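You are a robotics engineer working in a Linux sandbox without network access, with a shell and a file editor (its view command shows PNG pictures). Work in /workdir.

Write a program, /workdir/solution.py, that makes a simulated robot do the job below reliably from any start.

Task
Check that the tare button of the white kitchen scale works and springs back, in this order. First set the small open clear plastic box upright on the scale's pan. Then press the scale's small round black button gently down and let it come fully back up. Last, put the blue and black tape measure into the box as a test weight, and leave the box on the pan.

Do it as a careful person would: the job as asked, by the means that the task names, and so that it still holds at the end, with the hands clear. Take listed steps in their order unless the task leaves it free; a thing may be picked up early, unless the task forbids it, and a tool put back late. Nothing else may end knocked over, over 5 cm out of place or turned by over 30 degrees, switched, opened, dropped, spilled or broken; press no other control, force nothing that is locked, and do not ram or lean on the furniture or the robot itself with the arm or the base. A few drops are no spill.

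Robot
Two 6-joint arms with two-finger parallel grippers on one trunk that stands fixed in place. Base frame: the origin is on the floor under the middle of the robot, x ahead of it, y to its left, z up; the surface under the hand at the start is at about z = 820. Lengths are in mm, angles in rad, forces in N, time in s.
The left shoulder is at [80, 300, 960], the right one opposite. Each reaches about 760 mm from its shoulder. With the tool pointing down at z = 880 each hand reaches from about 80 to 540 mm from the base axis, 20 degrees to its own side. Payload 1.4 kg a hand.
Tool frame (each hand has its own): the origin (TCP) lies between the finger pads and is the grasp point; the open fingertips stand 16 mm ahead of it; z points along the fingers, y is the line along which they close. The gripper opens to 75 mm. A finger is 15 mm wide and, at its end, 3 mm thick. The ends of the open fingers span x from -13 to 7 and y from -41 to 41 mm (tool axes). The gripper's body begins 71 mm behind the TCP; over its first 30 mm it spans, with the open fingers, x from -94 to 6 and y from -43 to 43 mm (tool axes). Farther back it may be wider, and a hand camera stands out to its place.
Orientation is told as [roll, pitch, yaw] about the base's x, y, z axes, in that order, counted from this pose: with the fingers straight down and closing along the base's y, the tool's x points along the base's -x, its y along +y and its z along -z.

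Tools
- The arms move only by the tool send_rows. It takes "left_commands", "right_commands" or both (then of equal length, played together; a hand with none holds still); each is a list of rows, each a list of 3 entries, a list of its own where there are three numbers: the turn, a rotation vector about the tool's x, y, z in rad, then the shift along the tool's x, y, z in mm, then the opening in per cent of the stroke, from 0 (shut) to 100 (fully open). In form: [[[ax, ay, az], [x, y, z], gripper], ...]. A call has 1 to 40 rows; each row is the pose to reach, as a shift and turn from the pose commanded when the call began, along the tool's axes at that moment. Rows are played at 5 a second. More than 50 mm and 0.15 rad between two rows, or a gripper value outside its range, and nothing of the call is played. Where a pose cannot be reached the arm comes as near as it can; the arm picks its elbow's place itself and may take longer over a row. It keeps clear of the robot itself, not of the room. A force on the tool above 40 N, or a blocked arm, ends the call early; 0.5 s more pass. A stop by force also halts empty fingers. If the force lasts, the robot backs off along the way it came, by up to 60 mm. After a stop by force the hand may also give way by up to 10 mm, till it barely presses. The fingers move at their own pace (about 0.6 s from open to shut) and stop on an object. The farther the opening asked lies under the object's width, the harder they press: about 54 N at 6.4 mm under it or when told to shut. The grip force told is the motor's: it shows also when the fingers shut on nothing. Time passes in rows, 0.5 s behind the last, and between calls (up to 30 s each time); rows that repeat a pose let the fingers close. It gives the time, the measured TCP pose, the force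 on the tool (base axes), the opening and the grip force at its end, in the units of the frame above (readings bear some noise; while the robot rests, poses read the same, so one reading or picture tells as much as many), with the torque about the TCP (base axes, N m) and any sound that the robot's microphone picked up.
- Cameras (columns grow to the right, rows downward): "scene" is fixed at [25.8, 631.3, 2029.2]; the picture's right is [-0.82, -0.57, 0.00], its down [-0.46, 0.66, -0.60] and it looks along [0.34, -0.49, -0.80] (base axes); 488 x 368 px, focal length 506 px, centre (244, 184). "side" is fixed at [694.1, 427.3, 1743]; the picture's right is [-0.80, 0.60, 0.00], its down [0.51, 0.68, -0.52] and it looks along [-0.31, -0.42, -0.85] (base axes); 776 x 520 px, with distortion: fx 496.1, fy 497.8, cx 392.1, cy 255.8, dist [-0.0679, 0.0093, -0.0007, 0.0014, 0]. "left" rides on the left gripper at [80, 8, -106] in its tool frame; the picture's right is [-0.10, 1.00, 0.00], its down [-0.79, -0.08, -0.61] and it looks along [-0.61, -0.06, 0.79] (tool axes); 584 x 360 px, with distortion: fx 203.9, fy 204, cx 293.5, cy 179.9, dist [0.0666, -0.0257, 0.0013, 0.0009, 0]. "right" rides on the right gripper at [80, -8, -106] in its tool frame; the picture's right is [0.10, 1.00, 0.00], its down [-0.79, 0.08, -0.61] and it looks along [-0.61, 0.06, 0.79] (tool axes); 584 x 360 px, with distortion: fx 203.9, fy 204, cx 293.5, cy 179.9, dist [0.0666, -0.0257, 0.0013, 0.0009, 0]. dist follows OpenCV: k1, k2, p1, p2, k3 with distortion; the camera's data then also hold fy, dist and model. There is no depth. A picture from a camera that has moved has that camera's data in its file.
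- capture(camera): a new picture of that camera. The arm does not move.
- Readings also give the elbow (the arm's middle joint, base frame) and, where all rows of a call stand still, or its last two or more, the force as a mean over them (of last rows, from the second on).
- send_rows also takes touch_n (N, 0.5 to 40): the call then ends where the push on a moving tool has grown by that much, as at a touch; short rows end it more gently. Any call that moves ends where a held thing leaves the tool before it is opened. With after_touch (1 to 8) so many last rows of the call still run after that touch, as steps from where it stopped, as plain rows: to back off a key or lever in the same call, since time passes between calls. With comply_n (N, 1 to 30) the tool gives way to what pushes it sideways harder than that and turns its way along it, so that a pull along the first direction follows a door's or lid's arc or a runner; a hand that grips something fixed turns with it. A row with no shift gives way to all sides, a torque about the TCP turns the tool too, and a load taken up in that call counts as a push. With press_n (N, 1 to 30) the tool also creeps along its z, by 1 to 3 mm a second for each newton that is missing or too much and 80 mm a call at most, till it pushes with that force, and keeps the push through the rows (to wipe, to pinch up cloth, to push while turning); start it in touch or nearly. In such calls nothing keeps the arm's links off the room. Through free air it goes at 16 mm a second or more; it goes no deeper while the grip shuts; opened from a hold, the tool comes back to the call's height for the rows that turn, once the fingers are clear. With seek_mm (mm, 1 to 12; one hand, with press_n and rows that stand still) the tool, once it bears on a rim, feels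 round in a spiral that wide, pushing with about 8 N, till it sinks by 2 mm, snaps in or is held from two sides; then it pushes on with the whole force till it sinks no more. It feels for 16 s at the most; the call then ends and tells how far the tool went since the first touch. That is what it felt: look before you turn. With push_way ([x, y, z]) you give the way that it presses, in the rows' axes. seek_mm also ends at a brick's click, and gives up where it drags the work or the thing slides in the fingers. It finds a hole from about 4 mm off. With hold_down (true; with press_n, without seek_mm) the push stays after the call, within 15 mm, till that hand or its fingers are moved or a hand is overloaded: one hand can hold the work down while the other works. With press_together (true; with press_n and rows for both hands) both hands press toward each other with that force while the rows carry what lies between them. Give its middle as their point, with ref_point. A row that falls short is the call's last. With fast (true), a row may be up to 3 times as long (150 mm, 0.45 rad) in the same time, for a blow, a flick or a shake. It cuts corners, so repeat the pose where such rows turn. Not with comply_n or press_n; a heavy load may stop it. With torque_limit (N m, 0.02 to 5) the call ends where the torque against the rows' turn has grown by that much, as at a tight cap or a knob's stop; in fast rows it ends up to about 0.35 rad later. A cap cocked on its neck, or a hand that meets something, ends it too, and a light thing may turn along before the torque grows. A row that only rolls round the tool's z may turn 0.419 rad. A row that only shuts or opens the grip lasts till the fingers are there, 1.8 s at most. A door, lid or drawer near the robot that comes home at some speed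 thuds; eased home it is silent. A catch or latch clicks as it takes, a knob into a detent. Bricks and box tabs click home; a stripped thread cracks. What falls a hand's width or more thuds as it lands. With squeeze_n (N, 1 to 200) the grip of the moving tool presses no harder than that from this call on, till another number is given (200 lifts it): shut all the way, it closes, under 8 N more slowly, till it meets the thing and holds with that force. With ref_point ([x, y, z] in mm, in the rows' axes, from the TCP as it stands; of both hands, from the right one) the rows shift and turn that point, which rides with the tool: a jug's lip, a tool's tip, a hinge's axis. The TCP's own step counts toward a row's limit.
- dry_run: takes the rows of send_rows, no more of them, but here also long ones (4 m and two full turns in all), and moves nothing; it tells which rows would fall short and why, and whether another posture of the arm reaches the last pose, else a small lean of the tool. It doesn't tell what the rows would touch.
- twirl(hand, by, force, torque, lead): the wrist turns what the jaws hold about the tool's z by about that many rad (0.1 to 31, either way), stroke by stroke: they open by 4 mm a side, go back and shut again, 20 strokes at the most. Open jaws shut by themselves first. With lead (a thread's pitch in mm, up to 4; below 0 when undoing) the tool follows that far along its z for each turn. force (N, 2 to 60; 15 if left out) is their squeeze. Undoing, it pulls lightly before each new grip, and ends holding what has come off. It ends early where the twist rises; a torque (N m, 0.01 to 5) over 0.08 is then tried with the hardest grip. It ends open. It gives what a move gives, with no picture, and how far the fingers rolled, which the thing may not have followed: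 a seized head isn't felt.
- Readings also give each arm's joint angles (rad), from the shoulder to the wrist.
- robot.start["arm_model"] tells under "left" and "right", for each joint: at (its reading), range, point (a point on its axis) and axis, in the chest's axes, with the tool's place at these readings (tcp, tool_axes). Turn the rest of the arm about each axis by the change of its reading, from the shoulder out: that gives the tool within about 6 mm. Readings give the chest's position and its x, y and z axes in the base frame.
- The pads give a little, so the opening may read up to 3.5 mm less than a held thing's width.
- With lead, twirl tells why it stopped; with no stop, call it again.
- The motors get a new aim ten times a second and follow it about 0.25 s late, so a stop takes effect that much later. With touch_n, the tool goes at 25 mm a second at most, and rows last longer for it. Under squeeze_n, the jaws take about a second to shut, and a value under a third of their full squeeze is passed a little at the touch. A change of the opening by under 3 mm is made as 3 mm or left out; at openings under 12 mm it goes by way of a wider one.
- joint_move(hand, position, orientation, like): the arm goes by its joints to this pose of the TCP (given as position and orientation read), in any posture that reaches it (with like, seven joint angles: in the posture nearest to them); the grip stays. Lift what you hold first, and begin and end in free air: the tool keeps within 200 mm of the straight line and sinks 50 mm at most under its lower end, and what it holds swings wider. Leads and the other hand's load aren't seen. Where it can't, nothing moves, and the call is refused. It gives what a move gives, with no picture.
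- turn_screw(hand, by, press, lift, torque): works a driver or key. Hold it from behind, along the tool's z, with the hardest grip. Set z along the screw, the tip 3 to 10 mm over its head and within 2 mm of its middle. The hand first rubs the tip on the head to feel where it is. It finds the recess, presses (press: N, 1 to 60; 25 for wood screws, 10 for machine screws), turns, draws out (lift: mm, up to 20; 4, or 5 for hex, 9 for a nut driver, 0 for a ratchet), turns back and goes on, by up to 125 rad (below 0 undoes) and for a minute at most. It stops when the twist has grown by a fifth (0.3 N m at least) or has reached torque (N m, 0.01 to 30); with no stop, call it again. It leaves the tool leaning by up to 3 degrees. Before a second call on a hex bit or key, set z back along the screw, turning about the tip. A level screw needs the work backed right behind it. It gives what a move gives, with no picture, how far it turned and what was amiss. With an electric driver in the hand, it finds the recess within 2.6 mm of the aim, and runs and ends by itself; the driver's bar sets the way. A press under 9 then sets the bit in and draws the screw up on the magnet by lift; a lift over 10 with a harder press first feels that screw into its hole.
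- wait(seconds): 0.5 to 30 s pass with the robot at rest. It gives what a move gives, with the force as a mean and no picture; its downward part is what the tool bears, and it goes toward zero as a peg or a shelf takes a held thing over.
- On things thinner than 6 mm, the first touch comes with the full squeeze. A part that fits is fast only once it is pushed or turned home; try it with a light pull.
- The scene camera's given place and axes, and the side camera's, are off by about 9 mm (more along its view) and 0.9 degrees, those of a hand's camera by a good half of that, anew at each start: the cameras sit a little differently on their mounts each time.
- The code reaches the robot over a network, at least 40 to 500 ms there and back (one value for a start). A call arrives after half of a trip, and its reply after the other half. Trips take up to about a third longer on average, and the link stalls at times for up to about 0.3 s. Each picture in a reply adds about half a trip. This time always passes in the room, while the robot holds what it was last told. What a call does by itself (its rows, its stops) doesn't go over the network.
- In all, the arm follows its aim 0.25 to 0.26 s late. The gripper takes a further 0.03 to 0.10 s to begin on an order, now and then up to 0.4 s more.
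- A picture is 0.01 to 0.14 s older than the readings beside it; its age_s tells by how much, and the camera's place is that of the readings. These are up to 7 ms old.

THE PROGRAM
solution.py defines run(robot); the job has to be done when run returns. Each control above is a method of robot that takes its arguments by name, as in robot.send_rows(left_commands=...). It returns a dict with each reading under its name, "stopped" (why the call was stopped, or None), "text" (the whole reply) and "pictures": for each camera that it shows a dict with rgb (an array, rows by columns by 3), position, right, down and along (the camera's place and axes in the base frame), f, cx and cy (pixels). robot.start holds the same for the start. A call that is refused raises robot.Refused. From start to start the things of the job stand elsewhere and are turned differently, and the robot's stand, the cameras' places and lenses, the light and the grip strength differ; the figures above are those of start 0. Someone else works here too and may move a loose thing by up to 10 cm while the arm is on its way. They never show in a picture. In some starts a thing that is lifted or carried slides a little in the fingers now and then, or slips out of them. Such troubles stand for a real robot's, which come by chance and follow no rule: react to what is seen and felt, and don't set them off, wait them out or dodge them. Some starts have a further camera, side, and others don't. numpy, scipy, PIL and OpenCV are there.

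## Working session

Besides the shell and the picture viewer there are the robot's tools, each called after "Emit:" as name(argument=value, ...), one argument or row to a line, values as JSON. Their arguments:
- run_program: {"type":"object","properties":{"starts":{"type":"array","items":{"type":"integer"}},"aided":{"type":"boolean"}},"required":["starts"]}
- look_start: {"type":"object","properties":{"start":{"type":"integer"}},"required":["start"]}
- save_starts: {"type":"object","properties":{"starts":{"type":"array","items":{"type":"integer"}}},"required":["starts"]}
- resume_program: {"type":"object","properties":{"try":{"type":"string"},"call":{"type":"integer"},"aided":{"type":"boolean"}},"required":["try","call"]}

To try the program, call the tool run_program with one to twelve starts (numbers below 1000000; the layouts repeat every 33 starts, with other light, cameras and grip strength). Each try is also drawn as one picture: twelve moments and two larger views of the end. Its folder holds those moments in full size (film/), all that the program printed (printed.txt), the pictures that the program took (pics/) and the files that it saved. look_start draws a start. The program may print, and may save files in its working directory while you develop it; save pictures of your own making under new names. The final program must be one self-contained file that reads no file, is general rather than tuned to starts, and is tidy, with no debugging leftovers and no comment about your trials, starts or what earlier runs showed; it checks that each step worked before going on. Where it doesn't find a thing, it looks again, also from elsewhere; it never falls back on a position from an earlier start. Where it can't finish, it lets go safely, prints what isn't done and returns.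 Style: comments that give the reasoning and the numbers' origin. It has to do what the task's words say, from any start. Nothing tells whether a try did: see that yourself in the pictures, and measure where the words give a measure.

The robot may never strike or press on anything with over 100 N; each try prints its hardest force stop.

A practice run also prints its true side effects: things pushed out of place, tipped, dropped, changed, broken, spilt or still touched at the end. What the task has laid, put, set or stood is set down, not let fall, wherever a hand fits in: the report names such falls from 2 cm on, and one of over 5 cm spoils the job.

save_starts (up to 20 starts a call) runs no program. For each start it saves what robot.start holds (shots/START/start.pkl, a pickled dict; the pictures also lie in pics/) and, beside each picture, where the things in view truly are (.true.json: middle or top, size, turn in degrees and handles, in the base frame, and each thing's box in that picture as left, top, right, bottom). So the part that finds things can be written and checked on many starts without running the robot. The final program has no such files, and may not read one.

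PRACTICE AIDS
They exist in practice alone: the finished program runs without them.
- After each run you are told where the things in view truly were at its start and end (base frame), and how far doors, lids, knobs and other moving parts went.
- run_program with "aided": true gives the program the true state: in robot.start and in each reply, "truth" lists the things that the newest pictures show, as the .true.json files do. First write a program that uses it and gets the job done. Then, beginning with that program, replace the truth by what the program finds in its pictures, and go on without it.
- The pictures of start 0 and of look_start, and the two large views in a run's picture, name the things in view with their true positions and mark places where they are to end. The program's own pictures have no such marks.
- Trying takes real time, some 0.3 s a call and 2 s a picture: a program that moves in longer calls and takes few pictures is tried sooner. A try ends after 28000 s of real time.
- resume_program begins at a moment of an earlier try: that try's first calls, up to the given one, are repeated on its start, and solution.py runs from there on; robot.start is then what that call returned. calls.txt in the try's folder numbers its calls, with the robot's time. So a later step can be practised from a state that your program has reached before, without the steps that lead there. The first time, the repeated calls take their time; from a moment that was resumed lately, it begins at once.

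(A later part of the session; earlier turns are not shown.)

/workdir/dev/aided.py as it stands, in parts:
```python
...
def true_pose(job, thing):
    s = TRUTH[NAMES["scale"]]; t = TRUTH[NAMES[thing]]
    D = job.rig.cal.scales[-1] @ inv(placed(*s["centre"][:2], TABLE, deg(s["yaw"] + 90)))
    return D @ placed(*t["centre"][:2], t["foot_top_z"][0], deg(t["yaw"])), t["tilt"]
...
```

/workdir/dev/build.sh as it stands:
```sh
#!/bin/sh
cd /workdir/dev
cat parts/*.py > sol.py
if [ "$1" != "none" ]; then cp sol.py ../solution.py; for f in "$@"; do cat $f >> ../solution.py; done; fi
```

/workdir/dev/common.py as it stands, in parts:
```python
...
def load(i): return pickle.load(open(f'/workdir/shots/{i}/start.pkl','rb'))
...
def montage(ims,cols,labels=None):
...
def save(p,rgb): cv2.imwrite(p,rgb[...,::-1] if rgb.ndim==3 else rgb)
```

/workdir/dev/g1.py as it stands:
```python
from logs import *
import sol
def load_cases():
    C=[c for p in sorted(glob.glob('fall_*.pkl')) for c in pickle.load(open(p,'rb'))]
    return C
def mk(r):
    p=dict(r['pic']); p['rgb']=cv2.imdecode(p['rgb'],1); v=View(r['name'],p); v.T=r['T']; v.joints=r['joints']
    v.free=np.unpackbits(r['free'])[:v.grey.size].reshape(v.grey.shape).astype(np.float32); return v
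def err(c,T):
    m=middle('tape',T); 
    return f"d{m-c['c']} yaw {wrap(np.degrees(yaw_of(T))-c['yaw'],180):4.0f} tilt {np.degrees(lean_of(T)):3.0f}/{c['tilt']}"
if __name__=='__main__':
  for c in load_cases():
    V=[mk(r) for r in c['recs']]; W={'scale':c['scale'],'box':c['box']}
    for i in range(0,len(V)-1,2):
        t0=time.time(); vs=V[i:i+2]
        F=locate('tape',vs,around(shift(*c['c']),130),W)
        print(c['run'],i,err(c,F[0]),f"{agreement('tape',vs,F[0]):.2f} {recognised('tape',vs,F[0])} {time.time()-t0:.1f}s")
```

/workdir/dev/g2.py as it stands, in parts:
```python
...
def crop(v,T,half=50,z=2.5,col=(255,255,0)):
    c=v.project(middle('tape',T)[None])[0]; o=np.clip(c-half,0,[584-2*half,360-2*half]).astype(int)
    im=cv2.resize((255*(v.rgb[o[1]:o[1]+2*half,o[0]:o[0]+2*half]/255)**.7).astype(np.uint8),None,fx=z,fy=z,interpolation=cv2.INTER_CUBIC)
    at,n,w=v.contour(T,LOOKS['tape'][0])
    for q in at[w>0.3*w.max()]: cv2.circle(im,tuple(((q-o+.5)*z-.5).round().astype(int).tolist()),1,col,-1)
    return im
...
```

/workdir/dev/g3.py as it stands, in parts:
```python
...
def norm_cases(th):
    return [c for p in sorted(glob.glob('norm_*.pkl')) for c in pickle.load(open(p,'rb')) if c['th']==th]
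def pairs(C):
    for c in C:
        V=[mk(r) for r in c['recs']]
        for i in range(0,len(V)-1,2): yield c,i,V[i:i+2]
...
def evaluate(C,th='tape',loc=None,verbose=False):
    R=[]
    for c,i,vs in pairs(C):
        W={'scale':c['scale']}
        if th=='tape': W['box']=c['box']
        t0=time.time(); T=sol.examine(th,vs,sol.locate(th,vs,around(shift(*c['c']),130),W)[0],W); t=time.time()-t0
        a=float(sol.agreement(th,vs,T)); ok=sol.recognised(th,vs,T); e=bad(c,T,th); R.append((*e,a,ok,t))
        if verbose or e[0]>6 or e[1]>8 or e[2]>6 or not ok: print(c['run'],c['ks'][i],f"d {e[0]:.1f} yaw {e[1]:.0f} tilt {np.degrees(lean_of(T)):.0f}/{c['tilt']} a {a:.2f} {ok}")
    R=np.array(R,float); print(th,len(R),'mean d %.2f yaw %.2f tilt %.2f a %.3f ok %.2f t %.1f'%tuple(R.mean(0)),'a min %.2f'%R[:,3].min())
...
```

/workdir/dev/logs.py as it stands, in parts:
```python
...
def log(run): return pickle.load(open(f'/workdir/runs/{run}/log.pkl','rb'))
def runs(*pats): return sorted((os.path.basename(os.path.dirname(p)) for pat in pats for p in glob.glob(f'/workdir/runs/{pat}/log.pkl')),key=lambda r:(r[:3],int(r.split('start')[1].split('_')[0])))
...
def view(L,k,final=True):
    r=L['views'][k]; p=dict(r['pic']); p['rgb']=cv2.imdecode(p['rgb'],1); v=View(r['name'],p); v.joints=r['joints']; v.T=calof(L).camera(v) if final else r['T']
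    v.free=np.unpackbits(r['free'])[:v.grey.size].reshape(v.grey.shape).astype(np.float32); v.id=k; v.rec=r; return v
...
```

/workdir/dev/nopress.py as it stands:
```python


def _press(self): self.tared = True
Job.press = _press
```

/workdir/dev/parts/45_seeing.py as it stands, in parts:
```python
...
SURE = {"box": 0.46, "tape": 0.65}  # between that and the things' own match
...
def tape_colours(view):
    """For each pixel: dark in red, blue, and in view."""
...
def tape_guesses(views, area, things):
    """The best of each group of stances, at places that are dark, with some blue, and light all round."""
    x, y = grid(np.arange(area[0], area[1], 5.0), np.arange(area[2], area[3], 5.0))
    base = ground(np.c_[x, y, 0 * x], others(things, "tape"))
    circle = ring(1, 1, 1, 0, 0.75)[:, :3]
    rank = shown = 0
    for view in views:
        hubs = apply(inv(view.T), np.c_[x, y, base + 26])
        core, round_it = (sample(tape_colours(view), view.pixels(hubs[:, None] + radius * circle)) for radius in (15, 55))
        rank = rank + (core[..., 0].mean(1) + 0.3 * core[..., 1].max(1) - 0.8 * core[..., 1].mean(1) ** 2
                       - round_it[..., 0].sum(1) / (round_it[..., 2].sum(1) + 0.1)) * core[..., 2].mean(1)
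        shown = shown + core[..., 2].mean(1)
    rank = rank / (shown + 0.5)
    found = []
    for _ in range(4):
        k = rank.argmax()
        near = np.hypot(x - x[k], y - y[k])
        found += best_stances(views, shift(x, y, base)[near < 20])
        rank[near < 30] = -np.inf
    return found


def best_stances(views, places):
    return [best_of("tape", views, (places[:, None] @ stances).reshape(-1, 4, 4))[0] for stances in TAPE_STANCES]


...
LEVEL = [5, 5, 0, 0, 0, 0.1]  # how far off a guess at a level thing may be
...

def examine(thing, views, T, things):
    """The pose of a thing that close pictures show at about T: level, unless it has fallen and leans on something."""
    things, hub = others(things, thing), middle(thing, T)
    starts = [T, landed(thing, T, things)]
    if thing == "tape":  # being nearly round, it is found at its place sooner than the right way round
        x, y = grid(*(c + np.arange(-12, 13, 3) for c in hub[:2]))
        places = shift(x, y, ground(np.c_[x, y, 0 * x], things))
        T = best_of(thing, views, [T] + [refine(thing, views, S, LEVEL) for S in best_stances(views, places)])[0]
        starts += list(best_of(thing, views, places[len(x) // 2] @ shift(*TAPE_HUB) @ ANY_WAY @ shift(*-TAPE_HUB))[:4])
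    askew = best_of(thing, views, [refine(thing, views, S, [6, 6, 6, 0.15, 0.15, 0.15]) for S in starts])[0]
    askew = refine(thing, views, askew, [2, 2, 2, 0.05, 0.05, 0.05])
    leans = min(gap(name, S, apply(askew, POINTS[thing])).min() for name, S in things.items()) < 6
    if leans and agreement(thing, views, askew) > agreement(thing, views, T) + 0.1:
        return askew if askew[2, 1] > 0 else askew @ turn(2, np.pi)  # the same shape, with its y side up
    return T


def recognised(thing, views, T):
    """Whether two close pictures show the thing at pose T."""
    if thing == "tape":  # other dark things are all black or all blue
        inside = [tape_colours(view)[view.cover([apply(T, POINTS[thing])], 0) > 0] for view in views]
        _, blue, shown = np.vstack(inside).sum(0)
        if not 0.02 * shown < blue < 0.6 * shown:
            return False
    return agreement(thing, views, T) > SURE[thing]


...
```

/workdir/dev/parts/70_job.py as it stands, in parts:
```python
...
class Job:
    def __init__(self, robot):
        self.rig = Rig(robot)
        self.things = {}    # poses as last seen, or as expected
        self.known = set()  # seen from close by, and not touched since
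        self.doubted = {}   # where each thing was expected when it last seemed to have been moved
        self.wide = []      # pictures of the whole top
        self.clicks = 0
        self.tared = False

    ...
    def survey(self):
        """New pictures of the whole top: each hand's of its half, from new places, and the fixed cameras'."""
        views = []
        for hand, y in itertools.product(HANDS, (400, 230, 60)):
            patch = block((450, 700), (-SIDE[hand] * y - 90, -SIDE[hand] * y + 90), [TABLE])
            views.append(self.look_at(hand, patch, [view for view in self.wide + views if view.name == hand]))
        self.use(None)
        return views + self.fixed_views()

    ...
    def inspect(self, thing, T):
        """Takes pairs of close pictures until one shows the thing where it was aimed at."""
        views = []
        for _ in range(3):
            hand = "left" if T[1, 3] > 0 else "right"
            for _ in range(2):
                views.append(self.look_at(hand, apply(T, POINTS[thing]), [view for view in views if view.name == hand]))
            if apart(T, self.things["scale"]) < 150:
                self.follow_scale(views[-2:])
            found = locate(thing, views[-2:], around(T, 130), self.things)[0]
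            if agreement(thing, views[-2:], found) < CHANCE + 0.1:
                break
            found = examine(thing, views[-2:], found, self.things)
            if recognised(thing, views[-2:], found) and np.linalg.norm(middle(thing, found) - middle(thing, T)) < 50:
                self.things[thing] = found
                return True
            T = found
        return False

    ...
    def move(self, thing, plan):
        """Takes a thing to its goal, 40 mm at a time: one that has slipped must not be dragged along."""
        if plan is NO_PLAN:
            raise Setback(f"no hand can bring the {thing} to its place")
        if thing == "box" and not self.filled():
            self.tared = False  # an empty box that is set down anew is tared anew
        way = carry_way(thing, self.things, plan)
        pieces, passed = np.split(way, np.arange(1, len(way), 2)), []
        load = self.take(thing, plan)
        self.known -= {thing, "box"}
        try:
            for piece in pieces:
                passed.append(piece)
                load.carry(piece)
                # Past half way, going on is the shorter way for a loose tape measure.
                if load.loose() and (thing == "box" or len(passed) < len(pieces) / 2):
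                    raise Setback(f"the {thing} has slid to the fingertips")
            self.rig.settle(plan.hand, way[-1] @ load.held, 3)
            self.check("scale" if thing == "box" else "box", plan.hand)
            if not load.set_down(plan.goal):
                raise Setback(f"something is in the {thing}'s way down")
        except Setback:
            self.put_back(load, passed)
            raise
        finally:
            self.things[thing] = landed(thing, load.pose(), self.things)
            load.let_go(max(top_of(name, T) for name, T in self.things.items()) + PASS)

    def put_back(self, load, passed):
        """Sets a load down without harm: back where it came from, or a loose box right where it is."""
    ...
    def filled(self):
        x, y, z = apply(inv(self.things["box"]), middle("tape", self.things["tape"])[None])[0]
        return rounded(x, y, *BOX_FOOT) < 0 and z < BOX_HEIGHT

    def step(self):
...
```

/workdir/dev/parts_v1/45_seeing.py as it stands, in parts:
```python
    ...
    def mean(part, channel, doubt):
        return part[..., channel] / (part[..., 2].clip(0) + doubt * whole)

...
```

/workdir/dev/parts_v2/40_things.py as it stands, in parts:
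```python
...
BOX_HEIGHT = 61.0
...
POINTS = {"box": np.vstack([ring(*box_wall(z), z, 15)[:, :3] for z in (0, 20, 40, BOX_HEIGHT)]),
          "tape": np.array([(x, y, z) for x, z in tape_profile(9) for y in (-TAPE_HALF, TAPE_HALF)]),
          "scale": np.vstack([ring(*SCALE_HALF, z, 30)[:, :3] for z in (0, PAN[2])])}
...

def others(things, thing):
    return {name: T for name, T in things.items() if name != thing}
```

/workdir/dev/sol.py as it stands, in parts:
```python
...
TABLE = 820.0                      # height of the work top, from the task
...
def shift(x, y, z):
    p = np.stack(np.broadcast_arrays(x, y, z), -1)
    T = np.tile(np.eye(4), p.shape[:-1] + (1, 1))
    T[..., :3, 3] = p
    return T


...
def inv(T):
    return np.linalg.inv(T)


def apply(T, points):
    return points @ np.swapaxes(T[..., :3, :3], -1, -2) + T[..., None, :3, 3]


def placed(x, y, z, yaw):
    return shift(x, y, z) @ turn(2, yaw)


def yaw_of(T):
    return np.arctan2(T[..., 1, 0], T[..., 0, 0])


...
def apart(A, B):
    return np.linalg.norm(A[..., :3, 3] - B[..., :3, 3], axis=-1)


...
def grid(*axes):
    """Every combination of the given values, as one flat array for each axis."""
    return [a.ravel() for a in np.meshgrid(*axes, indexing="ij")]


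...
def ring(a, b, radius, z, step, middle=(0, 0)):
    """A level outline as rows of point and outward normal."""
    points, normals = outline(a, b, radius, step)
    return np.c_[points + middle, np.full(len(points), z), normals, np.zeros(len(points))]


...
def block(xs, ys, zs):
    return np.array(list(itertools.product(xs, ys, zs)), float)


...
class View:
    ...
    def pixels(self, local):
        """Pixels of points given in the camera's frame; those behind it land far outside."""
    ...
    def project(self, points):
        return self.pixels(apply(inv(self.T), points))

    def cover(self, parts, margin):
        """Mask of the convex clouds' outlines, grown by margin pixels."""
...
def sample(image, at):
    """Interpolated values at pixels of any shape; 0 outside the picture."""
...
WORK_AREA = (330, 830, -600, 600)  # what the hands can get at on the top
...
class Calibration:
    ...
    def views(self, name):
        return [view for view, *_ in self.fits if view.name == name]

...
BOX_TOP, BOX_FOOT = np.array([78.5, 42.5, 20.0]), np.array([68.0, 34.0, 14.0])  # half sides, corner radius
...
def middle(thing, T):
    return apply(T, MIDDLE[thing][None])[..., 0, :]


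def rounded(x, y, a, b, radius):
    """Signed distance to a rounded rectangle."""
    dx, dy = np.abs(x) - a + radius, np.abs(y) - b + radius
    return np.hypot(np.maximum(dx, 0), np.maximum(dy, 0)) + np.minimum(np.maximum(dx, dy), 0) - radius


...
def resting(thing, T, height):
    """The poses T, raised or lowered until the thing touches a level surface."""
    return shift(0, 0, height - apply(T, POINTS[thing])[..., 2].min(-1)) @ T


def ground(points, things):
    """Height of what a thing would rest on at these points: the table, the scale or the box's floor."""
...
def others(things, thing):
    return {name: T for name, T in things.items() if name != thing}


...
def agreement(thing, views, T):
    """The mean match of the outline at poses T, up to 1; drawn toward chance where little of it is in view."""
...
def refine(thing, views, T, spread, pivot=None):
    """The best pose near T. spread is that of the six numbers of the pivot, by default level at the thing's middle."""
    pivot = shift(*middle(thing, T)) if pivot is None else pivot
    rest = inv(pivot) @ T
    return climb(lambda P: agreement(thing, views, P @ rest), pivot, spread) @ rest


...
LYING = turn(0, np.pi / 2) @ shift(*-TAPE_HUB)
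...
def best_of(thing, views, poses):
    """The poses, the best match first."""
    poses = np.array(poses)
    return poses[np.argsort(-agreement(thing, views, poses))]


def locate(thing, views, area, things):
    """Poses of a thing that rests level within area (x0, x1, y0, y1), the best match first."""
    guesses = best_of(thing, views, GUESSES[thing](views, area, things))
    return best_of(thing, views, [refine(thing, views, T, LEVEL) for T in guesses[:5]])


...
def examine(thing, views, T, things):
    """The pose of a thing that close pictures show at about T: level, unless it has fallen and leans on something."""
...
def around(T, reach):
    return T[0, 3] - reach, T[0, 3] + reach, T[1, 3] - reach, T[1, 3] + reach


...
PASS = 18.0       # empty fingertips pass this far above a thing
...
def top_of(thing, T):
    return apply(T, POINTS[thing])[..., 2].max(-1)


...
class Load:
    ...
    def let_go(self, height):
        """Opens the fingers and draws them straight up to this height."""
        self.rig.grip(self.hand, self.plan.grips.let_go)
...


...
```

```bash
cd /workdir/dev; export OMP_NUM_THREADS=1; python fall_cache.py '017*' | cut -c1-120; cat > g7.py <<'E'
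from g3 import *; from g2 import free_fit,crop
L=log('017_start13222'); ims=[];lab=[]
for k in (66,76):
    vs=[view(L,k),view(L,k+1)]; G,_=true_pose(L,k,'tape'); c=middle('tape',G); W={'scale':L['scales'][-1],'box':true_pose(L,k,'box')[0]}
    F=examine('tape',vs,locate('tape',vs,around(G,130),W)[0],W)
    T=best_of('tape',vs,[refine('tape',vs,resting('tape',placed(*c[:2],0,yaw_of(G)+f)@LYING,TABLE),[3,3,0,0,0,.03]) for f in(0,np.pi)])[0]
    for P in (F,T):
        print(k,np.degrees(yaw_of(P)).round(),agreement('tape',vs,P).round(2),[agreement('tape',[v],P).round(2) for v in vs])
        ims+=[crop(v,P,55,2.6) for v in vs]
save('m0.png',montage(ims,4))
E
python g7.py
```

```text
017_start6601 [51, 52, 53, 54, 55] [475.  165.  835.7] -170 90 box [515.6  17.1 837.5] 0
017_start6601 [61, 63, 64] [523.8 202.9 835.7] -168 90 box [515.6  17.1 837.5] 0
017_start6601 [80, 82, 83] [513.7  19.1 857.7] -174 90 box [515.7  19.1 837.5] 0
017_start9907 [51, 53, 54] [540.7  90.7 835.7] -12 90 box [516.5 -65.2 837.5] 0
017_start9907 [77, 78] [423.7  93.9 835.7] -85 90 box [516.5 -65.2 837.5] 0
017_start9907 [97, 98] [516.5 -64.2 858.7] -30 89 box [516.5 -64.2 837.5] 0
017_start9911 [79, 81, 82] [544.2 109.1 857.7] -7 90 box [544.2 109.1 837.5] 0
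017_start9920 [64, 65] [506.6  86.2 835.7] -164 90 box [545.7 -40.7 837.5] 0
017_start9920 [80, 82, 83] [567.6 -44.2 857.7] 168 90 box [549.7 -39.8 837.5] 0
017_start13222 [54, 55, 56, 57] [560.6 118.7 835.7] -178 90 box [566.7 -14.3 837.5] 0
017_start13222 [66, 67] [561.6 118.7 835.7] -174 90 box [566.7 -14.3 837.5] 0
017_start13222 [76, 77] [562.6 117.7 835.7] -174 90 box [566.7 -14.3 837.5] 0
017_start13222 [86, 87] [562.6 117.7 835.7] -173 90 box [566.7 -14.3 837.5] 0
017_start13222 [102, 103, 104, 105] [577.7 -19.2 857.7] 166 90 box [568.7 -17.3 837.5] 0
017_start13232 [54, 55] [584.4  59.  835.7] -87 90 box [612.4 -90.3 837.5] 0
017_start13232 [73, 75, 76] [611.3 -98.3 858.7] -18 90 box [607.3 -97.3 837.5] 0
66 88.0 0.75 [np.float64(0.71), np.float64(0.64)]
66 -173.0 0.72 [np.float64(0.82), np.float64(0.49)]
76 -179.0 0.75 [np.float64(0.8), np.float64(0.56)]
76 -174.0 0.72 [np.float64(0.82), np.float64(0.49)]
```

View /workdir/dev/m0.png

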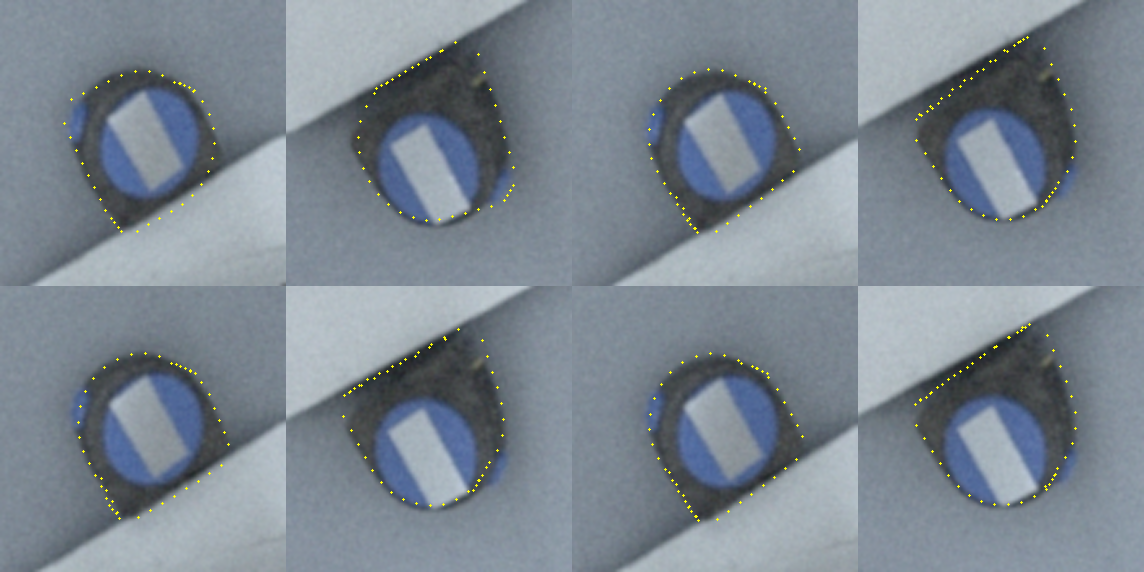

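```bash
cd /workdir/dev; export OMP_NUM_THREADS=1; python - <<'E'
p='parts/45_seeing.py'; s=open(p).read()
def rep(a,b,cnt=1):
    global s
    assert a in s,a
    s=s.replace(a,b,cnt)
rep('''        T = best_of(thing, views, [T] + [refine(thing, views, S, LEVEL) for S in best_stances(views, places)])[0]
''','''        T = max([T] + [refine(thing, views, S, LEVEL) for S in best_stances(views, places)],
                key=lambda S: agreement(thing, views, S) + 0.3 * black_foot(views, S))
''')
rep('''def examine(''','''def black_foot(views, T):
    """From 0 to 1: whether both corners of the tape measure's foot are black. Its blue slider juts out like one."""
    corners = apply(T, block((-30, 30), (-12, 12), [5]))
    dark, blue, shown = np.moveaxis([sample(tape_colours(view), view.project(corners)) for view in views], -1, 0)
    return (dark - blue + 1 - shown).reshape(len(views), 2, 2).max(2).mean()


def examine(''')
open(p,'w').write(s)
E
./build.sh none; python g3.py f > o1 & python g3.py t; wait; cat o1
```

```text
012_start31 68 d 3.8 yaw 1 tilt 163/155 a 0.90 True
012_start43 80 d 6.7 yaw 1 tilt 0/1 a 0.82 True
tape 53 mean d 2.54 yaw 1.09 tilt 1.21 a 0.897 ok 1.00 t 2.2 a min 0.80
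012_start31 66 d 5.2 yaw 1 tilt 0/155 a 0.79 True
012_start31 71 d 13.2 yaw 12 tilt 133/155 a 0.75 True
014_start13220 73 d 3.9 yaw 89 tilt 91/52 a 0.92 True
015_start13222 57 d 2.7 yaw 2 tilt 90/90 a 0.64 False
017_start6601 51 d 3.7 yaw 80 tilt 90/90 a 0.66 True
017_start6601 80 d 11.6 yaw 3 tilt 11/90 a 0.81 True
017_start9920 80 d 16.8 yaw 1 tilt 0/90 a 0.61 False
017_start13222 66 d 4.2 yaw 8 tilt 90/90 a 0.73 True
017_start13222 102 d 1.7 yaw 3 tilt 90/90 a 0.63 False
tape 55 mean d 3.53 yaw 4.90 tilt 7.19 a 0.829 ok 0.95 t 2.2 a min 0.61
```

```bash
cd /workdir/dev; export OMP_NUM_THREADS=1; cat > g7.py <<'E'
from g3 import *; from g2 import free_fit,crop
ims=[];lab=[]
for r,k in [('017_start6601',51),('017_start9920',80),('017_start13222',102)]:
    L=log(r)
    vs=[view(L,k),view(L,k+1)]; G,_=true_pose(L,k+2,'tape'); c=middle('tape',G); W={'scale':L['scales'][-1],'box':true_pose(L,k,'box')[0]}
    F=examine('tape',vs,locate('tape',vs,around(G,130),W)[0],W)
    T=best_of('tape',vs,[refine('tape',vs,resting('tape',placed(*c[:2],0,yaw_of(G)+f)@LYING,c[2]-16),[3,3,0,0,0,.03]) for f in(0,np.pi)])[0]
    for P in (F,T):
        print(k,vs[0].rec['stack'][2:5],np.degrees(yaw_of(P)).round(),agreement('tape',vs,P).round(2),[float(agreement('tape',[v],P).round(2)) for v in vs],black_foot(vs,P))
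        ims+=[crop(v,P,55,2.6) for v in vs]
save('m0.png',montage(ims,4))
E
python g7.py
```

```text
51 ['g', 'find', 'step'] 90.0 0.66 [0.51, 0.63] 0.59275573
51 ['g', 'find', 'step'] -170.0 0.74 [0.57, 0.7] 1.0
80 ['g', 'find', 'step'] 167.0 0.71 [0.55, 0.74] 0.54103976
80 ['g', 'find', 'step'] 167.0 0.71 [0.55, 0.74] 0.50211227
102 ['g', 'find', 'step'] 169.0 0.63 [0.56, 0.6] 0.35623488
102 ['g', 'find', 'step'] 167.0 0.63 [0.56, 0.6] 0.29022375
```

View /workdir/dev/m0.png

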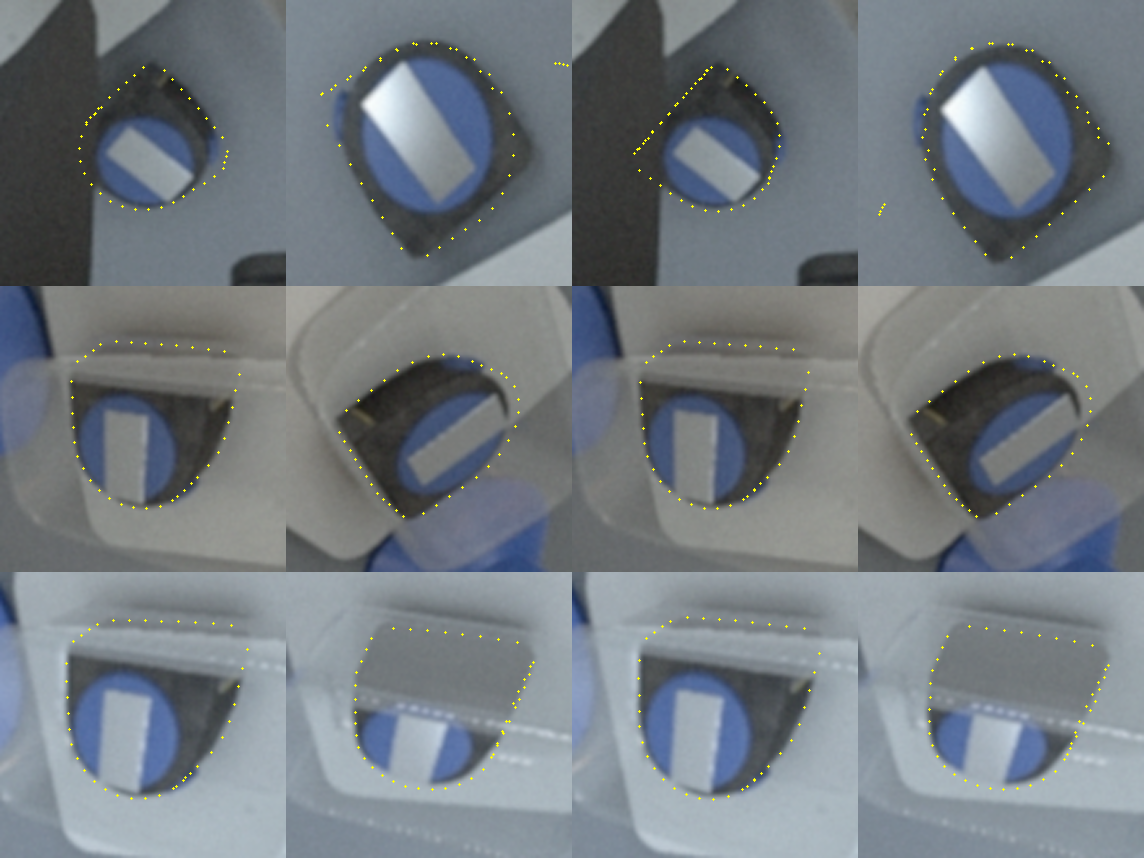

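```bash
cd /workdir/dev; export OMP_NUM_THREADS=1; cat > g8.py <<'E'
from g3 import *
L=log('017_start6601'); k=51
vs=[view(L,k),view(L,k+1)]; G,_=true_pose(L,k+2,'tape'); c=middle('tape',G); W={'scale':L['scales'][-1],'box':true_pose(L,k,'box')[0]}
T=locate('tape',vs,around(G,130),W)[0]; hub=middle('tape',T); print(hub-c,np.degrees(yaw_of(T)))
x, y = grid(*(c + np.arange(-12, 13, 3) for c in hub[:2])); places = shift(x, y, ground(np.c_[x, y, 0 * x], W))
for S in best_stances(vs,places):
    R=refine('tape',vs,S,LEVEL); print(middle('tape',S)-c,np.degrees(yaw_of(S)).round(),agreement('tape',vs,S).round(2),'->',middle('tape',R)-c,np.degrees(yaw_of(R)).round(),agreement('tape',vs,R).round(2),black_foot(vs,R))
E
python g8.py
cat > g9.py <<'E'
from g3 import *
A=[]
for c,i,vs in pairs([c for c in norm_cases('box') if c['box'][2,3]>830]):
    L=log(c['run']); G,_=true_pose(L,c['ks'][1],'tape')
    if apart(G,c['box'])<90: continue
    W={'scale':c['scale'],'box':c['box']}
    T=examine('tape',vs,locate('tape',vs,around(c['box'],50),W)[0],W); x,y,z=apply(inv(c['box']),middle('tape',T)[None])[0]
    A.append((round(float(agreement('tape',vs,T)),2),bool(rounded(x,y,*BOX_FOOT)<0)))
print(sorted(A))
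E
python g9.py
```

```text
[  1.8 -20.3   1.8] 2.270705159375058
[ 1.8 -8.3 17.3] 15.0 0.46 -> [ 2.9 -9.1 17.3] 12.0 0.5 1.0
[  1.8 -20.3   1.8] 0.0 0.47 -> [  2.5 -20.4   1.8] 4.0 0.48 1.0
[  1.8 -17.3   1.8] 90.0 0.41 -> [ 2.5 -2.   1.8] 90.0 0.66 0.59275573
[  4.8 -20.3   1.8] 180.0 0.31 -> [  5.1 -20.2   1.8] -179.0 0.31 0.62395537
[-1.2 -8.3  1.8] -18.0 0.43 -> [-1.3 -1.4  1.8] -18.0 0.52 0.25067514
[(0.19, True), (0.2, True), (0.23, True), (0.23, True), (0.24, True), (0.24, True), (0.25, True), (0.25, True), (0.25, True), (0.27, True), (0.27, True), (0.28, True), (0.28, True), (0.28, True), (0.28, True), (0.28, True), (0.28, True), (0.29, True), (0.29, True), (0.3, True), (0.3, True), (0.31, True), (0.32, True), (0.32, True), (0.33, True), (0.46, True)]
```

```bash
cd /workdir/dev; export OMP_NUM_THREADS=1; cat > g10.py <<'E'
from g3 import *
def rank(views,area,things,mode):
    x, y = grid(np.arange(area[0], area[1], 5.0), np.arange(area[2], area[3], 5.0))
    base = ground(np.c_[x, y, 0 * x], others(things, "tape")); circle = ring(1, 1, 1, 0, 0.75)[:, :3]; fine=ring(1,1,1,0,.4)[:,:3]
    rank = shown = 0
    for view in views:
        hubs = apply(inv(view.T), np.c_[x, y, base + 26])
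        cp={0:15*circle,1:np.vstack([15*circle,28*circle]),2:np.vstack([15*circle,28*fine]),3:np.vstack([22*fine]),4:np.vstack([15*circle,28*fine]),5:26*fine}[mode]
        core, round_it = (sample(tape_colours(view), view.pixels(hubs[:, None] + p)) for p in (cp, (48 if mode>=4 else 55)*(fine if mode else circle)))
        rank = rank + (core[..., 0].mean(1) + 0.3 * core[..., 1].max(1) - 0.8 * core[..., 1].mean(1) ** 2 - round_it[..., 0].sum(1) / (round_it[..., 2].sum(1) + 0.1)) * core[..., 2].mean(1)
        shown = shown + core[..., 2].mean(1)
    rank = rank / (shown + 0.5); out=[]
    for _ in range(4):
        k=rank.argmax(); out.append((x[k],y[k])); rank[np.hypot(x-x[k],y-y[k])<30]=-9
    return np.array(out)
for name,C in (('fall',load_cases()),('norm',norm_cases('tape'))):
    E={m:[] for m in range(6)}
    for c,i,vs in pairs(C):
        for m in E: E[m].append(np.linalg.norm(rank(vs,around(shift(*c['c']),130),{'scale':c['scale'],'box':c['box']},m)-c['c'][:2],axis=1))
    for m,e in E.items(): e=np.array(e); print(name,m,'first',np.percentile(e[:,0],[50,90,100]),'best of 4',np.percentile(e.min(1),[50,90,100]))
E={m:[] for m in range(6)}
for r in runs('010*','011*','012*'):
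    L=log(r); ks=[k for k,x in enumerate(L['views']) if 'calibrate' in x['stack'] or 'look_at' in x['stack'] and k<16]; ks=[k for k in range(16) if 'inspect' not in L['views'][k]['stack']]
    vs=[view(L,k) for k in ks]; c=middle('tape',true_pose(L,ks[-1],'tape')[0])
    for m in E: E[m].append(np.linalg.norm(rank(vs,WORK_AREA,{'scale':L['scales'][-1]},m)-c[:2],axis=1))
for m,e in E.items(): e=np.array(e); print('wide',m,'first',np.percentile(e[:,0],[50,90,100]),'best of 4',np.percentile(e.min(1),[50,90,100]))
E
python g10.py
```

```text
fall 0 first [22.4 33.5 35.4] best of 4 [15.8 25.  32. ]
fall 1 first [11.2 35.4 45.3] best of 4 [11.2 15.8 20.6]
fall 2 first [10.  26.4 41.2] best of 4 [ 7.1 15.8 29.2]
fall 3 first [11.2 31.8 41.2] best of 4 [11.2 15.  26.9]
fall 4 first [10.  36.4 42.7] best of 4 [ 7.1 15.8 30.4]
fall 5 first [ 7.1 27.7 40.3] best of 4 [ 7.1 15.5 18. ]
norm 0 first [11.2 18.  25. ] best of 4 [11.2 15.8 20.6]
norm 1 first [ 7.1 10.  14.1] best of 4 [ 7.1 10.  14.1]
norm 2 first [ 7.1 11.2 11.2] best of 4 [ 7.1 11.2 11.2]
norm 3 first [ 7.1 11.2 15.8] best of 4 [ 7.1 11.2 15.8]
norm 4 first [ 5.   7.1 15.8] best of 4 [ 5.   7.1 15.8]
norm 5 first [ 5.  10.  11.2] best of 4 [ 5.  10.  11.2]
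wide 0 first [10.1 18.9 23. ] best of 4 [10.1 16.7 18.5]
wide 1 first [ 4.8 10.4 12.8] best of 4 [ 4.8 10.4 12.8]
wide 2 first [ 5.4  9.9 13.1] best of 4 [ 5.4  9.9 13.1]
wide 3 first [ 8.2 13.4 15.6] best of 4 [ 8.2 13.4 15.2]
wide 4 first [ 5.1  9.2 10.6] best of 4 [ 5.1  9.2 10.6]
wide 5 first [6.  8.2 9.2] best of 4 [6.  8.2 9.2]
```

```bash
cd /workdir/dev; export OMP_NUM_THREADS=1; python - <<'E'
p='parts/45_seeing.py'; s=open(p).read()
def rep(a,b,cnt=1):
    global s
    assert a in s,a
    s=s.replace(a,b,cnt)
rep("circle = ring(1, 1, 1, 0, 0.75)[:, :3]","circle = ring(1, 1, 1, 0, 0.4)[:, :3]")
rep("for radius in (15, 55))","for radius in (26, 48))")
rep('''def recognised(thing, views, T):
    """Whether two close pictures show the thing at pose T."""
    if thing == "tape":  # other dark things are all black or all blue
        inside = [tape_colours(view)[view.cover([apply(T, POINTS[thing])], 0) > 0] for view in views]
        _, blue, shown = np.vstack(inside).sum(0)
        if not 0.02 * shown < blue < 0.6 * shown:
            return False
    return agreement(thing, views, T) > SURE[thing]
''','''def recognised(thing, views, T, things):
    """Whether two close pictures show the thing at pose T."""
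    if thing == "box":
        return agreement(thing, views, T) > SURE[thing]
    inside = [tape_colours(view)[view.cover([apply(T, POINTS[thing])], 0) > 0] for view in views]
    _, blue, shown = np.vstack(inside).sum(0)
    veiled = 0.1 * in_box(T, things["box"])  # seen through, the box's walls are milky
    # Other dark things are all black or all blue.
    return 0.02 * shown < blue < 0.6 * shown and agreement(thing, views, T) > SURE[thing] - veiled
''')
open(p,'w').write(s)
p='parts/40_things.py'; s=open(p).read()
rep('''def others(things''','''def in_box(tape, box):
    x, y, z = apply(inv(box), middle("tape", tape)[None])[0]
    return rounded(x, y, *BOX_FOOT) < 0 and z < BOX_HEIGHT


def others(things''')
open(p,'w').write(s)
p='parts/70_job.py'; s=open(p).read()
rep('''        x, y, z = apply(inv(self.things["box"]), middle("tape", self.things["tape"])[None])[0]
        return rounded(x, y, *BOX_FOOT) < 0 and z < BOX_HEIGHT
''','''        return in_box(self.things["tape"], self.things["box"])
''')
rep("recognised(thing, views[-2:], found)","recognised(thing, views[-2:], found, self.things)")
rep('''        self.wide = []      # pictures of the whole top
''','''        self.wide = []      # pictures of the whole top
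        self.close = {"box": [], "tape": []}  # the pictures of each thing that may have led to a setback
''')
rep('''        views = []
        for _ in range(3):
            hand = "left" if T[1, 3] > 0 else "right"''','''        views = self.close[thing][-2:]
        for _ in range(3):
            hand = "left" if T[1, 3] > 0 else "right"''')
rep('''                self.things[thing] = found
                return True''','''                self.things[thing], self.close[thing] = found, views[-2:]
                return True''')
rep('''            load.let_go(max(top_of(name, T) for name, T in self.things.items()) + PASS)
''','''            load.let_go(max(top_of(name, T) for name, T in self.things.items()) + PASS)
        self.close = {name: [] for name in self.close}
''')
open(p,'w').write(s)
s=open('g3.py').read().replace('sol.recognised(th,vs,T)','sol.recognised(th,vs,T,W)'); open('g3.py','w').write(s)
E
./build.sh none; python g3.py f > o1 & python g3.py t; wait; cat o1; ./build.sh log.py trouble.py nopress.py
```

```text
012_start31 68 d 3.8 yaw 1 tilt 163/155 a 0.90 True
012_start43 80 d 6.7 yaw 1 tilt 0/1 a 0.82 True
tape 53 mean d 2.53 yaw 1.09 tilt 1.21 a 0.897 ok 1.00 t 2.2 a min 0.80
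012_start31 66 d 5.2 yaw 1 tilt 0/155 a 0.79 True
012_start31 71 d 13.2 yaw 12 tilt 133/155 a 0.75 True
014_start13220 73 d 3.9 yaw 89 tilt 91/52 a 0.92 True
015_start13222 57 d 11.2 yaw 1 tilt 99/90 a 0.79 True
017_start6601 80 d 11.6 yaw 3 tilt 11/90 a 0.81 True
017_start9920 80 d 11.2 yaw 6 tilt 12/90 a 0.72 True
017_start13222 66 d 4.2 yaw 8 tilt 90/90 a 0.73 True
tape 55 mean d 3.52 yaw 3.61 tilt 7.13 a 0.835 ok 1.00 t 2.2 a min 0.63
```

Emit:
run_program(
  starts=[16500,16505,19801,19809,19813,23106,23112],
  aided=true,
)

```text
start 16500: the program ran to its end; ended at 593 s after 283 calls; force stops 0; side effects: none; picture: runs/018_start16500/film.png
truly, at the start (base frame, mm): small lidded box middle [534.0, -248.0, 850.0], turned -111.0 degrees; kitchen scale pan top [525.0, 70.0, 838.0], turned -90.0 degrees; kitchen scale tare button middle [421.0, 15.0, 839.0], slid to -0.0 (shut 0.0, open 2.0); tape measure middle [542.0, 339.0, 853.0], turned -75.0 degrees; marker pen middle [477.0, 500.0, 829.0], turned 90.0 degrees; kitchen scale middle [507.0, 70.0, 829.0], turned -90.0 degrees; glass storage jar middle [737.0, -130.0, 886.0], turned 90.0 degrees; lid middle [737.0, -130.0, 954.0], turned 90.0 degrees; thread cone middle [795.0, 315.0, 879.0], turned 90.0 degrees; wide funnel middle [697.0, 30.0, 857.0], turned 90.0 degrees; top packing chest drawer middle [585.0, 0.0, 644.0], slid to 0.0 (shut 0.0, open 368.0); thread cone middle [820.0, 230.0, 879.0], turned 90.0 degrees; desk lamp cord middle [829.0, -377.0, 848.0]; thread cone middle [820.0, 420.0, 879.0], turned 90.0 degrees; thread cone middle [795.0, 505.0, 879.0], turned 90.0 degrees
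truly, at the end (base frame, mm): small lidded box middle [511.0, 73.0, 868.0], turned -80.0 degrees; kitchen scale pan top [525.0, 70.0, 838.0], turned -90.0 degrees; kitchen scale tare button middle [421.0, 15.0, 839.0], slid to -0.0 (shut 0.0, open 2.0); tape measure middle [511.0, 72.0, 875.0], turned -80.0 degrees; marker pen middle [477.0, 500.0, 829.0], turned 90.0 degrees
truly, parts that move: kitchen scale tare button slides from 0 (shut) to 2 (open) mm: -0 at the start, -0 to -0 on the way, -0 at the end; top packing chest drawer slides from 0 (shut) to 368 (open) mm: 0 at the start, 0 to 0 on the way, 0 at the end
Looking again, because the box slipped out of the fingers.
Looking again, because the scale seems to have been moved.
Looking again, because the left arm stopped: stopped in row 6 (left hand): the held thing left the tool; the commanded pose is now the measured one.
Done: the box is on the pan, tared, with the tape measure in it.

start 16505: the program ran to its end; ended at 457 s after 201 calls; force stops 0; side effects: none; picture: runs/018_start16505/film.png
truly, at the start (base frame, mm): small lidded box middle [591.0, -204.0, 850.0], turned -134.0 degrees; kitchen scale pan top [568.0, 29.0, 838.0], turned -90.0 degrees; kitchen scale tare button middle [464.0, -26.0, 839.0], slid to -0.0 (shut 0.0, open 2.0); tape measure middle [480.0, 195.0, 853.0], turned 3.0 degrees; marker pen middle [520.0, 459.0, 829.0], turned 90.0 degrees; kitchen scale middle [550.0, 29.0, 829.0], turned -90.0 degrees; top packing chest drawer middle [585.0, -100.0, 644.0], slid to 0.0 (shut 0.0, open 368.0); glass storage jar middle [780.0, -171.0, 886.0], turned 90.0 degrees; thread cone middle [795.0, 215.0, 879.0], turned 90.0 degrees; lid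 middle [780.0, -171.0, 954.0], turned 90.0 degrees; thread cone middle [795.0, 405.0, 879.0], turned 90.0 degrees; thread cone middle [820.0, 320.0, 879.0], turned 90.0 degrees; wide funnel middle [740.0, -11.0, 857.0], turned 90.0 degrees
truly, at the end (base frame, mm): small lidded box middle [577.0, 25.0, 868.0], turned 166.0 degrees; kitchen scale tare button middle [464.0, -26.0, 839.0], slid to -0.0 (shut 0.0, open 2.0); tape measure middle [574.0, 29.0, 875.0], turned -15.0 degrees; marker pen middle [520.0, 459.0, 829.0], turned 90.0 degrees
truly, parts that move: kitchen scale tare button slides from 0 (shut) to 2 (open) mm: -0 at the start, -0 to -0 on the way, -0 at the end; top packing chest drawer slides from 0 (shut) to 368 (open) mm: 0 at the start, 0 to 0 on the way, 0 at the end
Looking again, because the box slipped out of the fingers.
Looking again, because the left arm stopped: stopped in row 8 (left hand): the held thing left the tool; the commanded pose is now the measured one.
Done: the box is on the pan, tared, with the tape measure in it.

start 19801: the program ran to its end; ended at 428 s after 177 calls; force stops 0; side effects: none; picture: runs/018_start19801/film.png
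truly, at the start (base frame, mm): small lidded box middle [532.0, -213.0, 850.0], turned -125.0 degrees; kitchen scale pan top [518.0, 26.0, 838.0], turned -90.0 degrees; kitchen scale tare button middle [414.0, -29.0, 839.0], slid to -0.0 (shut 0.0, open 2.0); tape measure middle [582.0, 246.0, 853.0], turned -171.0 degrees; marker pen middle [470.0, 456.0, 829.0], turned 90.0 degrees; kitchen scale middle [500.0, 26.0, 829.0], turned -90.0 degrees; top packing chest drawer middle [535.0, -100.0, 644.0], slid to 0.0 (shut 0.0, open 368.0); glass storage jar middle [730.0, -174.0, 886.0], turned 90.0 degrees; thread cone middle [745.0, 215.0, 879.0], turned 90.0 degrees; lid middle [730.0, -174.0, 954.0], turned 90.0 degrees; thread cone middle [745.0, 405.0, 879.0], turned 90.0 degrees; thread cone middle [770.0, 320.0, 879.0], turned 90.0 degrees; wide funnel middle [690.0, -14.0, 857.0], turned 90.0 degrees; thread cone middle [770.0, 130.0, 879.0], turned 90.0 degrees; desk lamp cord middle [779.0, -477.0, 848.0]
truly, at the end (base frame, mm): small lidded box middle [508.0, 25.0, 868.0], turned -171.0 degrees; kitchen scale tare button middle [414.0, -29.0, 839.0], slid to -0.0 (shut 0.0, open 2.0); tape measure middle [508.0, 25.0, 875.0], turned -171.0 degrees; marker pen middle [470.0, 456.0, 829.0], turned 90.0 degrees
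truly, parts that move: kitchen scale tare button slides from 0 (shut) to 2 (open) mm: -0 at the start, -0 to -0 on the way, -0 at the end; top packing chest drawer slides from 0 (shut) to 368 (open) mm: 0 at the start, 0 to 0 on the way, 0 at the end
Done: the box is on the pan, tared, with the tape measure in it.

start 19809: the program ran to its end; ended at 471 s after 236 calls; force stops 0; side effects: none; picture: runs/018_start19809/film.png
truly, at the start (base frame, mm): small lidded box middle [589.0, -241.0, 850.0], turned 154.0 degrees; kitchen scale pan top [601.0, 70.0, 838.0], turned -90.0 degrees; kitchen scale tare button middle [497.0, 15.0, 839.0], slid to -0.0 (shut 0.0, open 2.0); tape measure middle [470.0, 340.0, 853.0], turned -108.0 degrees; marker pen middle [553.0, 500.0, 829.0], turned 90.0 degrees; kitchen scale middle [583.0, 70.0, 829.0], turned -90.0 degrees; thread cone middle [795.0, 315.0, 879.0], turned 90.0 degrees; thread cone middle [820.0, 230.0, 879.0], turned 90.0 degrees; top packing chest drawer middle [585.0, 0.0, 644.0], slid to 0.0 (shut 0.0, open 368.0); thread cone middle [820.0, 420.0, 879.0], turned 90.0 degrees; desk lamp cord middle [829.0, -377.0, 848.0]; thread cone middle [795.0, 505.0, 879.0], turned 90.0 degrees
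truly, at the end (base frame, mm): small lidded box middle [605.0, 69.0, 868.0], turned -170.0 degrees; kitchen scale pan top [601.0, 70.0, 838.0], turned -90.0 degrees; kitchen scale tare button middle [497.0, 15.0, 839.0], slid to -0.0 (shut 0.0, open 2.0); tape measure middle [605.0, 65.0, 875.0], turned -170.0 degrees; marker pen middle [553.0, 500.0, 829.0], turned 90.0 degrees
truly, parts that move: kitchen scale tare button slides from 0 (shut) to 2 (open) mm: -0 at the start, -0 to -0 on the way, -0 at the end; top packing chest drawer slides from 0 (shut) to 368 (open) mm: 0 at the start, 0 to 0 on the way, 0 at the end
Looking again, because something is in the box's way down.
Done: the box is on the pan, tared, with the tape measure in it.

start 19813: the program ran to its end; ended at 433 s after 184 calls; force stops 0; side effects: none; picture: runs/018_start19813/film.png
truly, at the start (base frame, mm): small lidded box middle [612.0, -353.0, 850.0], turned -2.0 degrees; kitchen scale pan top [568.0, -97.0, 838.0], turned -90.0 degrees; kitchen scale tare button middle [464.0, -152.0, 839.0], slid to -0.0 (shut 0.0, open 2.0); tape measure middle [495.0, 182.0, 853.0], turned 95.0 degrees; marker pen middle [520.0, 333.0, 829.0], turned 90.0 degrees; thread cone middle [795.0, 215.0, 879.0], turned 90.0 degrees; thread cone middle [795.0, 405.0, 879.0], turned 90.0 degrees; thread cone middle [820.0, 320.0, 879.0], turned 90.0 degrees; kitchen scale middle [550.0, -97.0, 829.0], turned -90.0 degrees
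truly, at the end (base frame, mm): small lidded box middle [571.0, -102.0, 868.0], turned -40.0 degrees; kitchen scale pan top [568.0, -97.0, 838.0], turned -90.0 degrees; kitchen scale tare button middle [464.0, -152.0, 839.0], slid to -0.0 (shut 0.0, open 2.0); tape measure middle [576.0, -103.0, 875.0], turned 139.0 degrees; marker pen middle [520.0, 333.0, 829.0], turned 90.0 degrees
truly, parts that move: kitchen scale tare button slides from 0 (shut) to 2 (open) mm: -0 at the start, -0 to -0 on the way, -0 at the end; top packing chest drawer slides from 0 (shut) to 368 (open) mm: 0 at the start, 0 to 0 on the way, 0 at the end; desk lamp switch slides from 0 (shut) to 2 (open) mm: -0 at the start, -0 to -0 on the way, -0 at the end
Looking again, because the box slipped out of the fingers.
Done: the box is on the pan, tared, with the tape measure in it.

start 23106: the program ran to its end; ended at 485 s after 209 calls; force stops 0; side effects: none; picture: runs/018_start23106/film.png
truly, at the start (base frame, mm): small lidded box middle [526.0, -284.0, 850.0], turned 121.0 degrees; kitchen scale pan top [585.0, -30.0, 838.0], turned -90.0 degrees; kitchen scale tare button middle [481.0, -85.0, 839.0], slid to -0.0 (shut 0.0, open 2.0); tape measure middle [601.0, 309.0, 853.0], turned -70.0 degrees; marker pen middle [537.0, 400.0, 829.0], turned 90.0 degrees; kitchen scale middle [567.0, -30.0, 829.0], turned -90.0 degrees
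truly, at the end (base frame, mm): small lidded box middle [585.0, -30.0, 868.0], turned 150.0 degrees; kitchen scale pan top [585.0, -30.0, 838.0], turned -90.0 degrees; kitchen scale tare button middle [481.0, -85.0, 839.0], slid to -0.0 (shut 0.0, open 2.0); tape measure middle [588.0, -35.0, 875.0], turned -29.0 degrees; marker pen middle [537.0, 400.0, 829.0], turned 90.0 degrees
truly, parts that move: kitchen scale tare button slides from 0 (shut) to 2 (open) mm: -0 at the start, -0 to -0 on the way, -0 at the end; top packing chest drawer slides from 0 (shut) to 368 (open) mm: 0 at the start, 0 to 0 on the way, 0 at the end
Looking again, because the box seems to have been moved.
Looking again, because the box has slid to the fingertips.
Done: the box is on the pan, tared, with the tape measure in it.

start 23112: the program ran to its end; ended at 463 s after 210 calls; force stops 0; side effects: none; picture: runs/018_start23112/film.png
truly, at the start (base frame, mm): small lidded box middle [448.0, -207.0, 850.0], turned 86.0 degrees; kitchen scale pan top [518.0, 20.0, 838.0], turned -90.0 degrees; kitchen scale tare button middle [414.0, -35.0, 839.0], slid to -0.0 (shut 0.0, open 2.0); tape measure middle [548.0, 351.0, 853.0], turned -3.0 degrees; marker pen middle [470.0, 450.0, 829.0], turned 90.0 degrees; kitchen scale middle [500.0, 20.0, 829.0], turned -90.0 degrees; thread cone middle [745.0, 315.0, 879.0], turned 90.0 degrees; thread cone middle [770.0, 230.0, 879.0], turned 90.0 degrees; thread cone middle [770.0, 420.0, 879.0], turned 90.0 degrees; thread cone middle [745.0, 505.0, 879.0], turned 90.0 degrees; top packing chest drawer middle [535.0, 0.0, 644.0], slid to 0.0 (shut 0.0, open 368.0); wide funnel middle [690.0, -20.0, 857.0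], turned 90.0 degrees; glass storage jar middle [730.0, -180.0, 886.0], turned 90.0 degrees; lid middle [730.0, -180.0, 954.0], turned 90.0 degrees
truly, at the end (base frame, mm): small lidded box middle [528.0, 24.0, 868.0], turned 100.0 degrees; kitchen scale pan top [518.0, 20.0, 838.0], turned -90.0 degrees; kitchen scale tare button middle [414.0, -35.0, 839.0], slid to -0.0 (shut 0.0, open 2.0); tape measure middle [531.0, 20.0, 875.0], turned -80.0 degrees; marker pen middle [470.0, 450.0, 829.0], turned 90.0 degrees
truly, parts that move: kitchen scale tare button slides from 0 (shut) to 2 (open) mm: -0 at the start, -0 to -0 on the way, -0 at the end; top packing chest drawer slides from 0 (shut) to 368 (open) mm: 0 at the start, 0 to 0 on the way, 0 at the end
Looking again, because the left arm stopped: stopped in row 7 (left hand): the held thing left the tool; the commanded pose is now the measured one.
Looking again, because the left arm stopped: stopped in row 7 (left hand): the held thing left the tool; the commanded pose is now the measured one.
Done: the box is on the pan, tared, with the tape measure in it.
```

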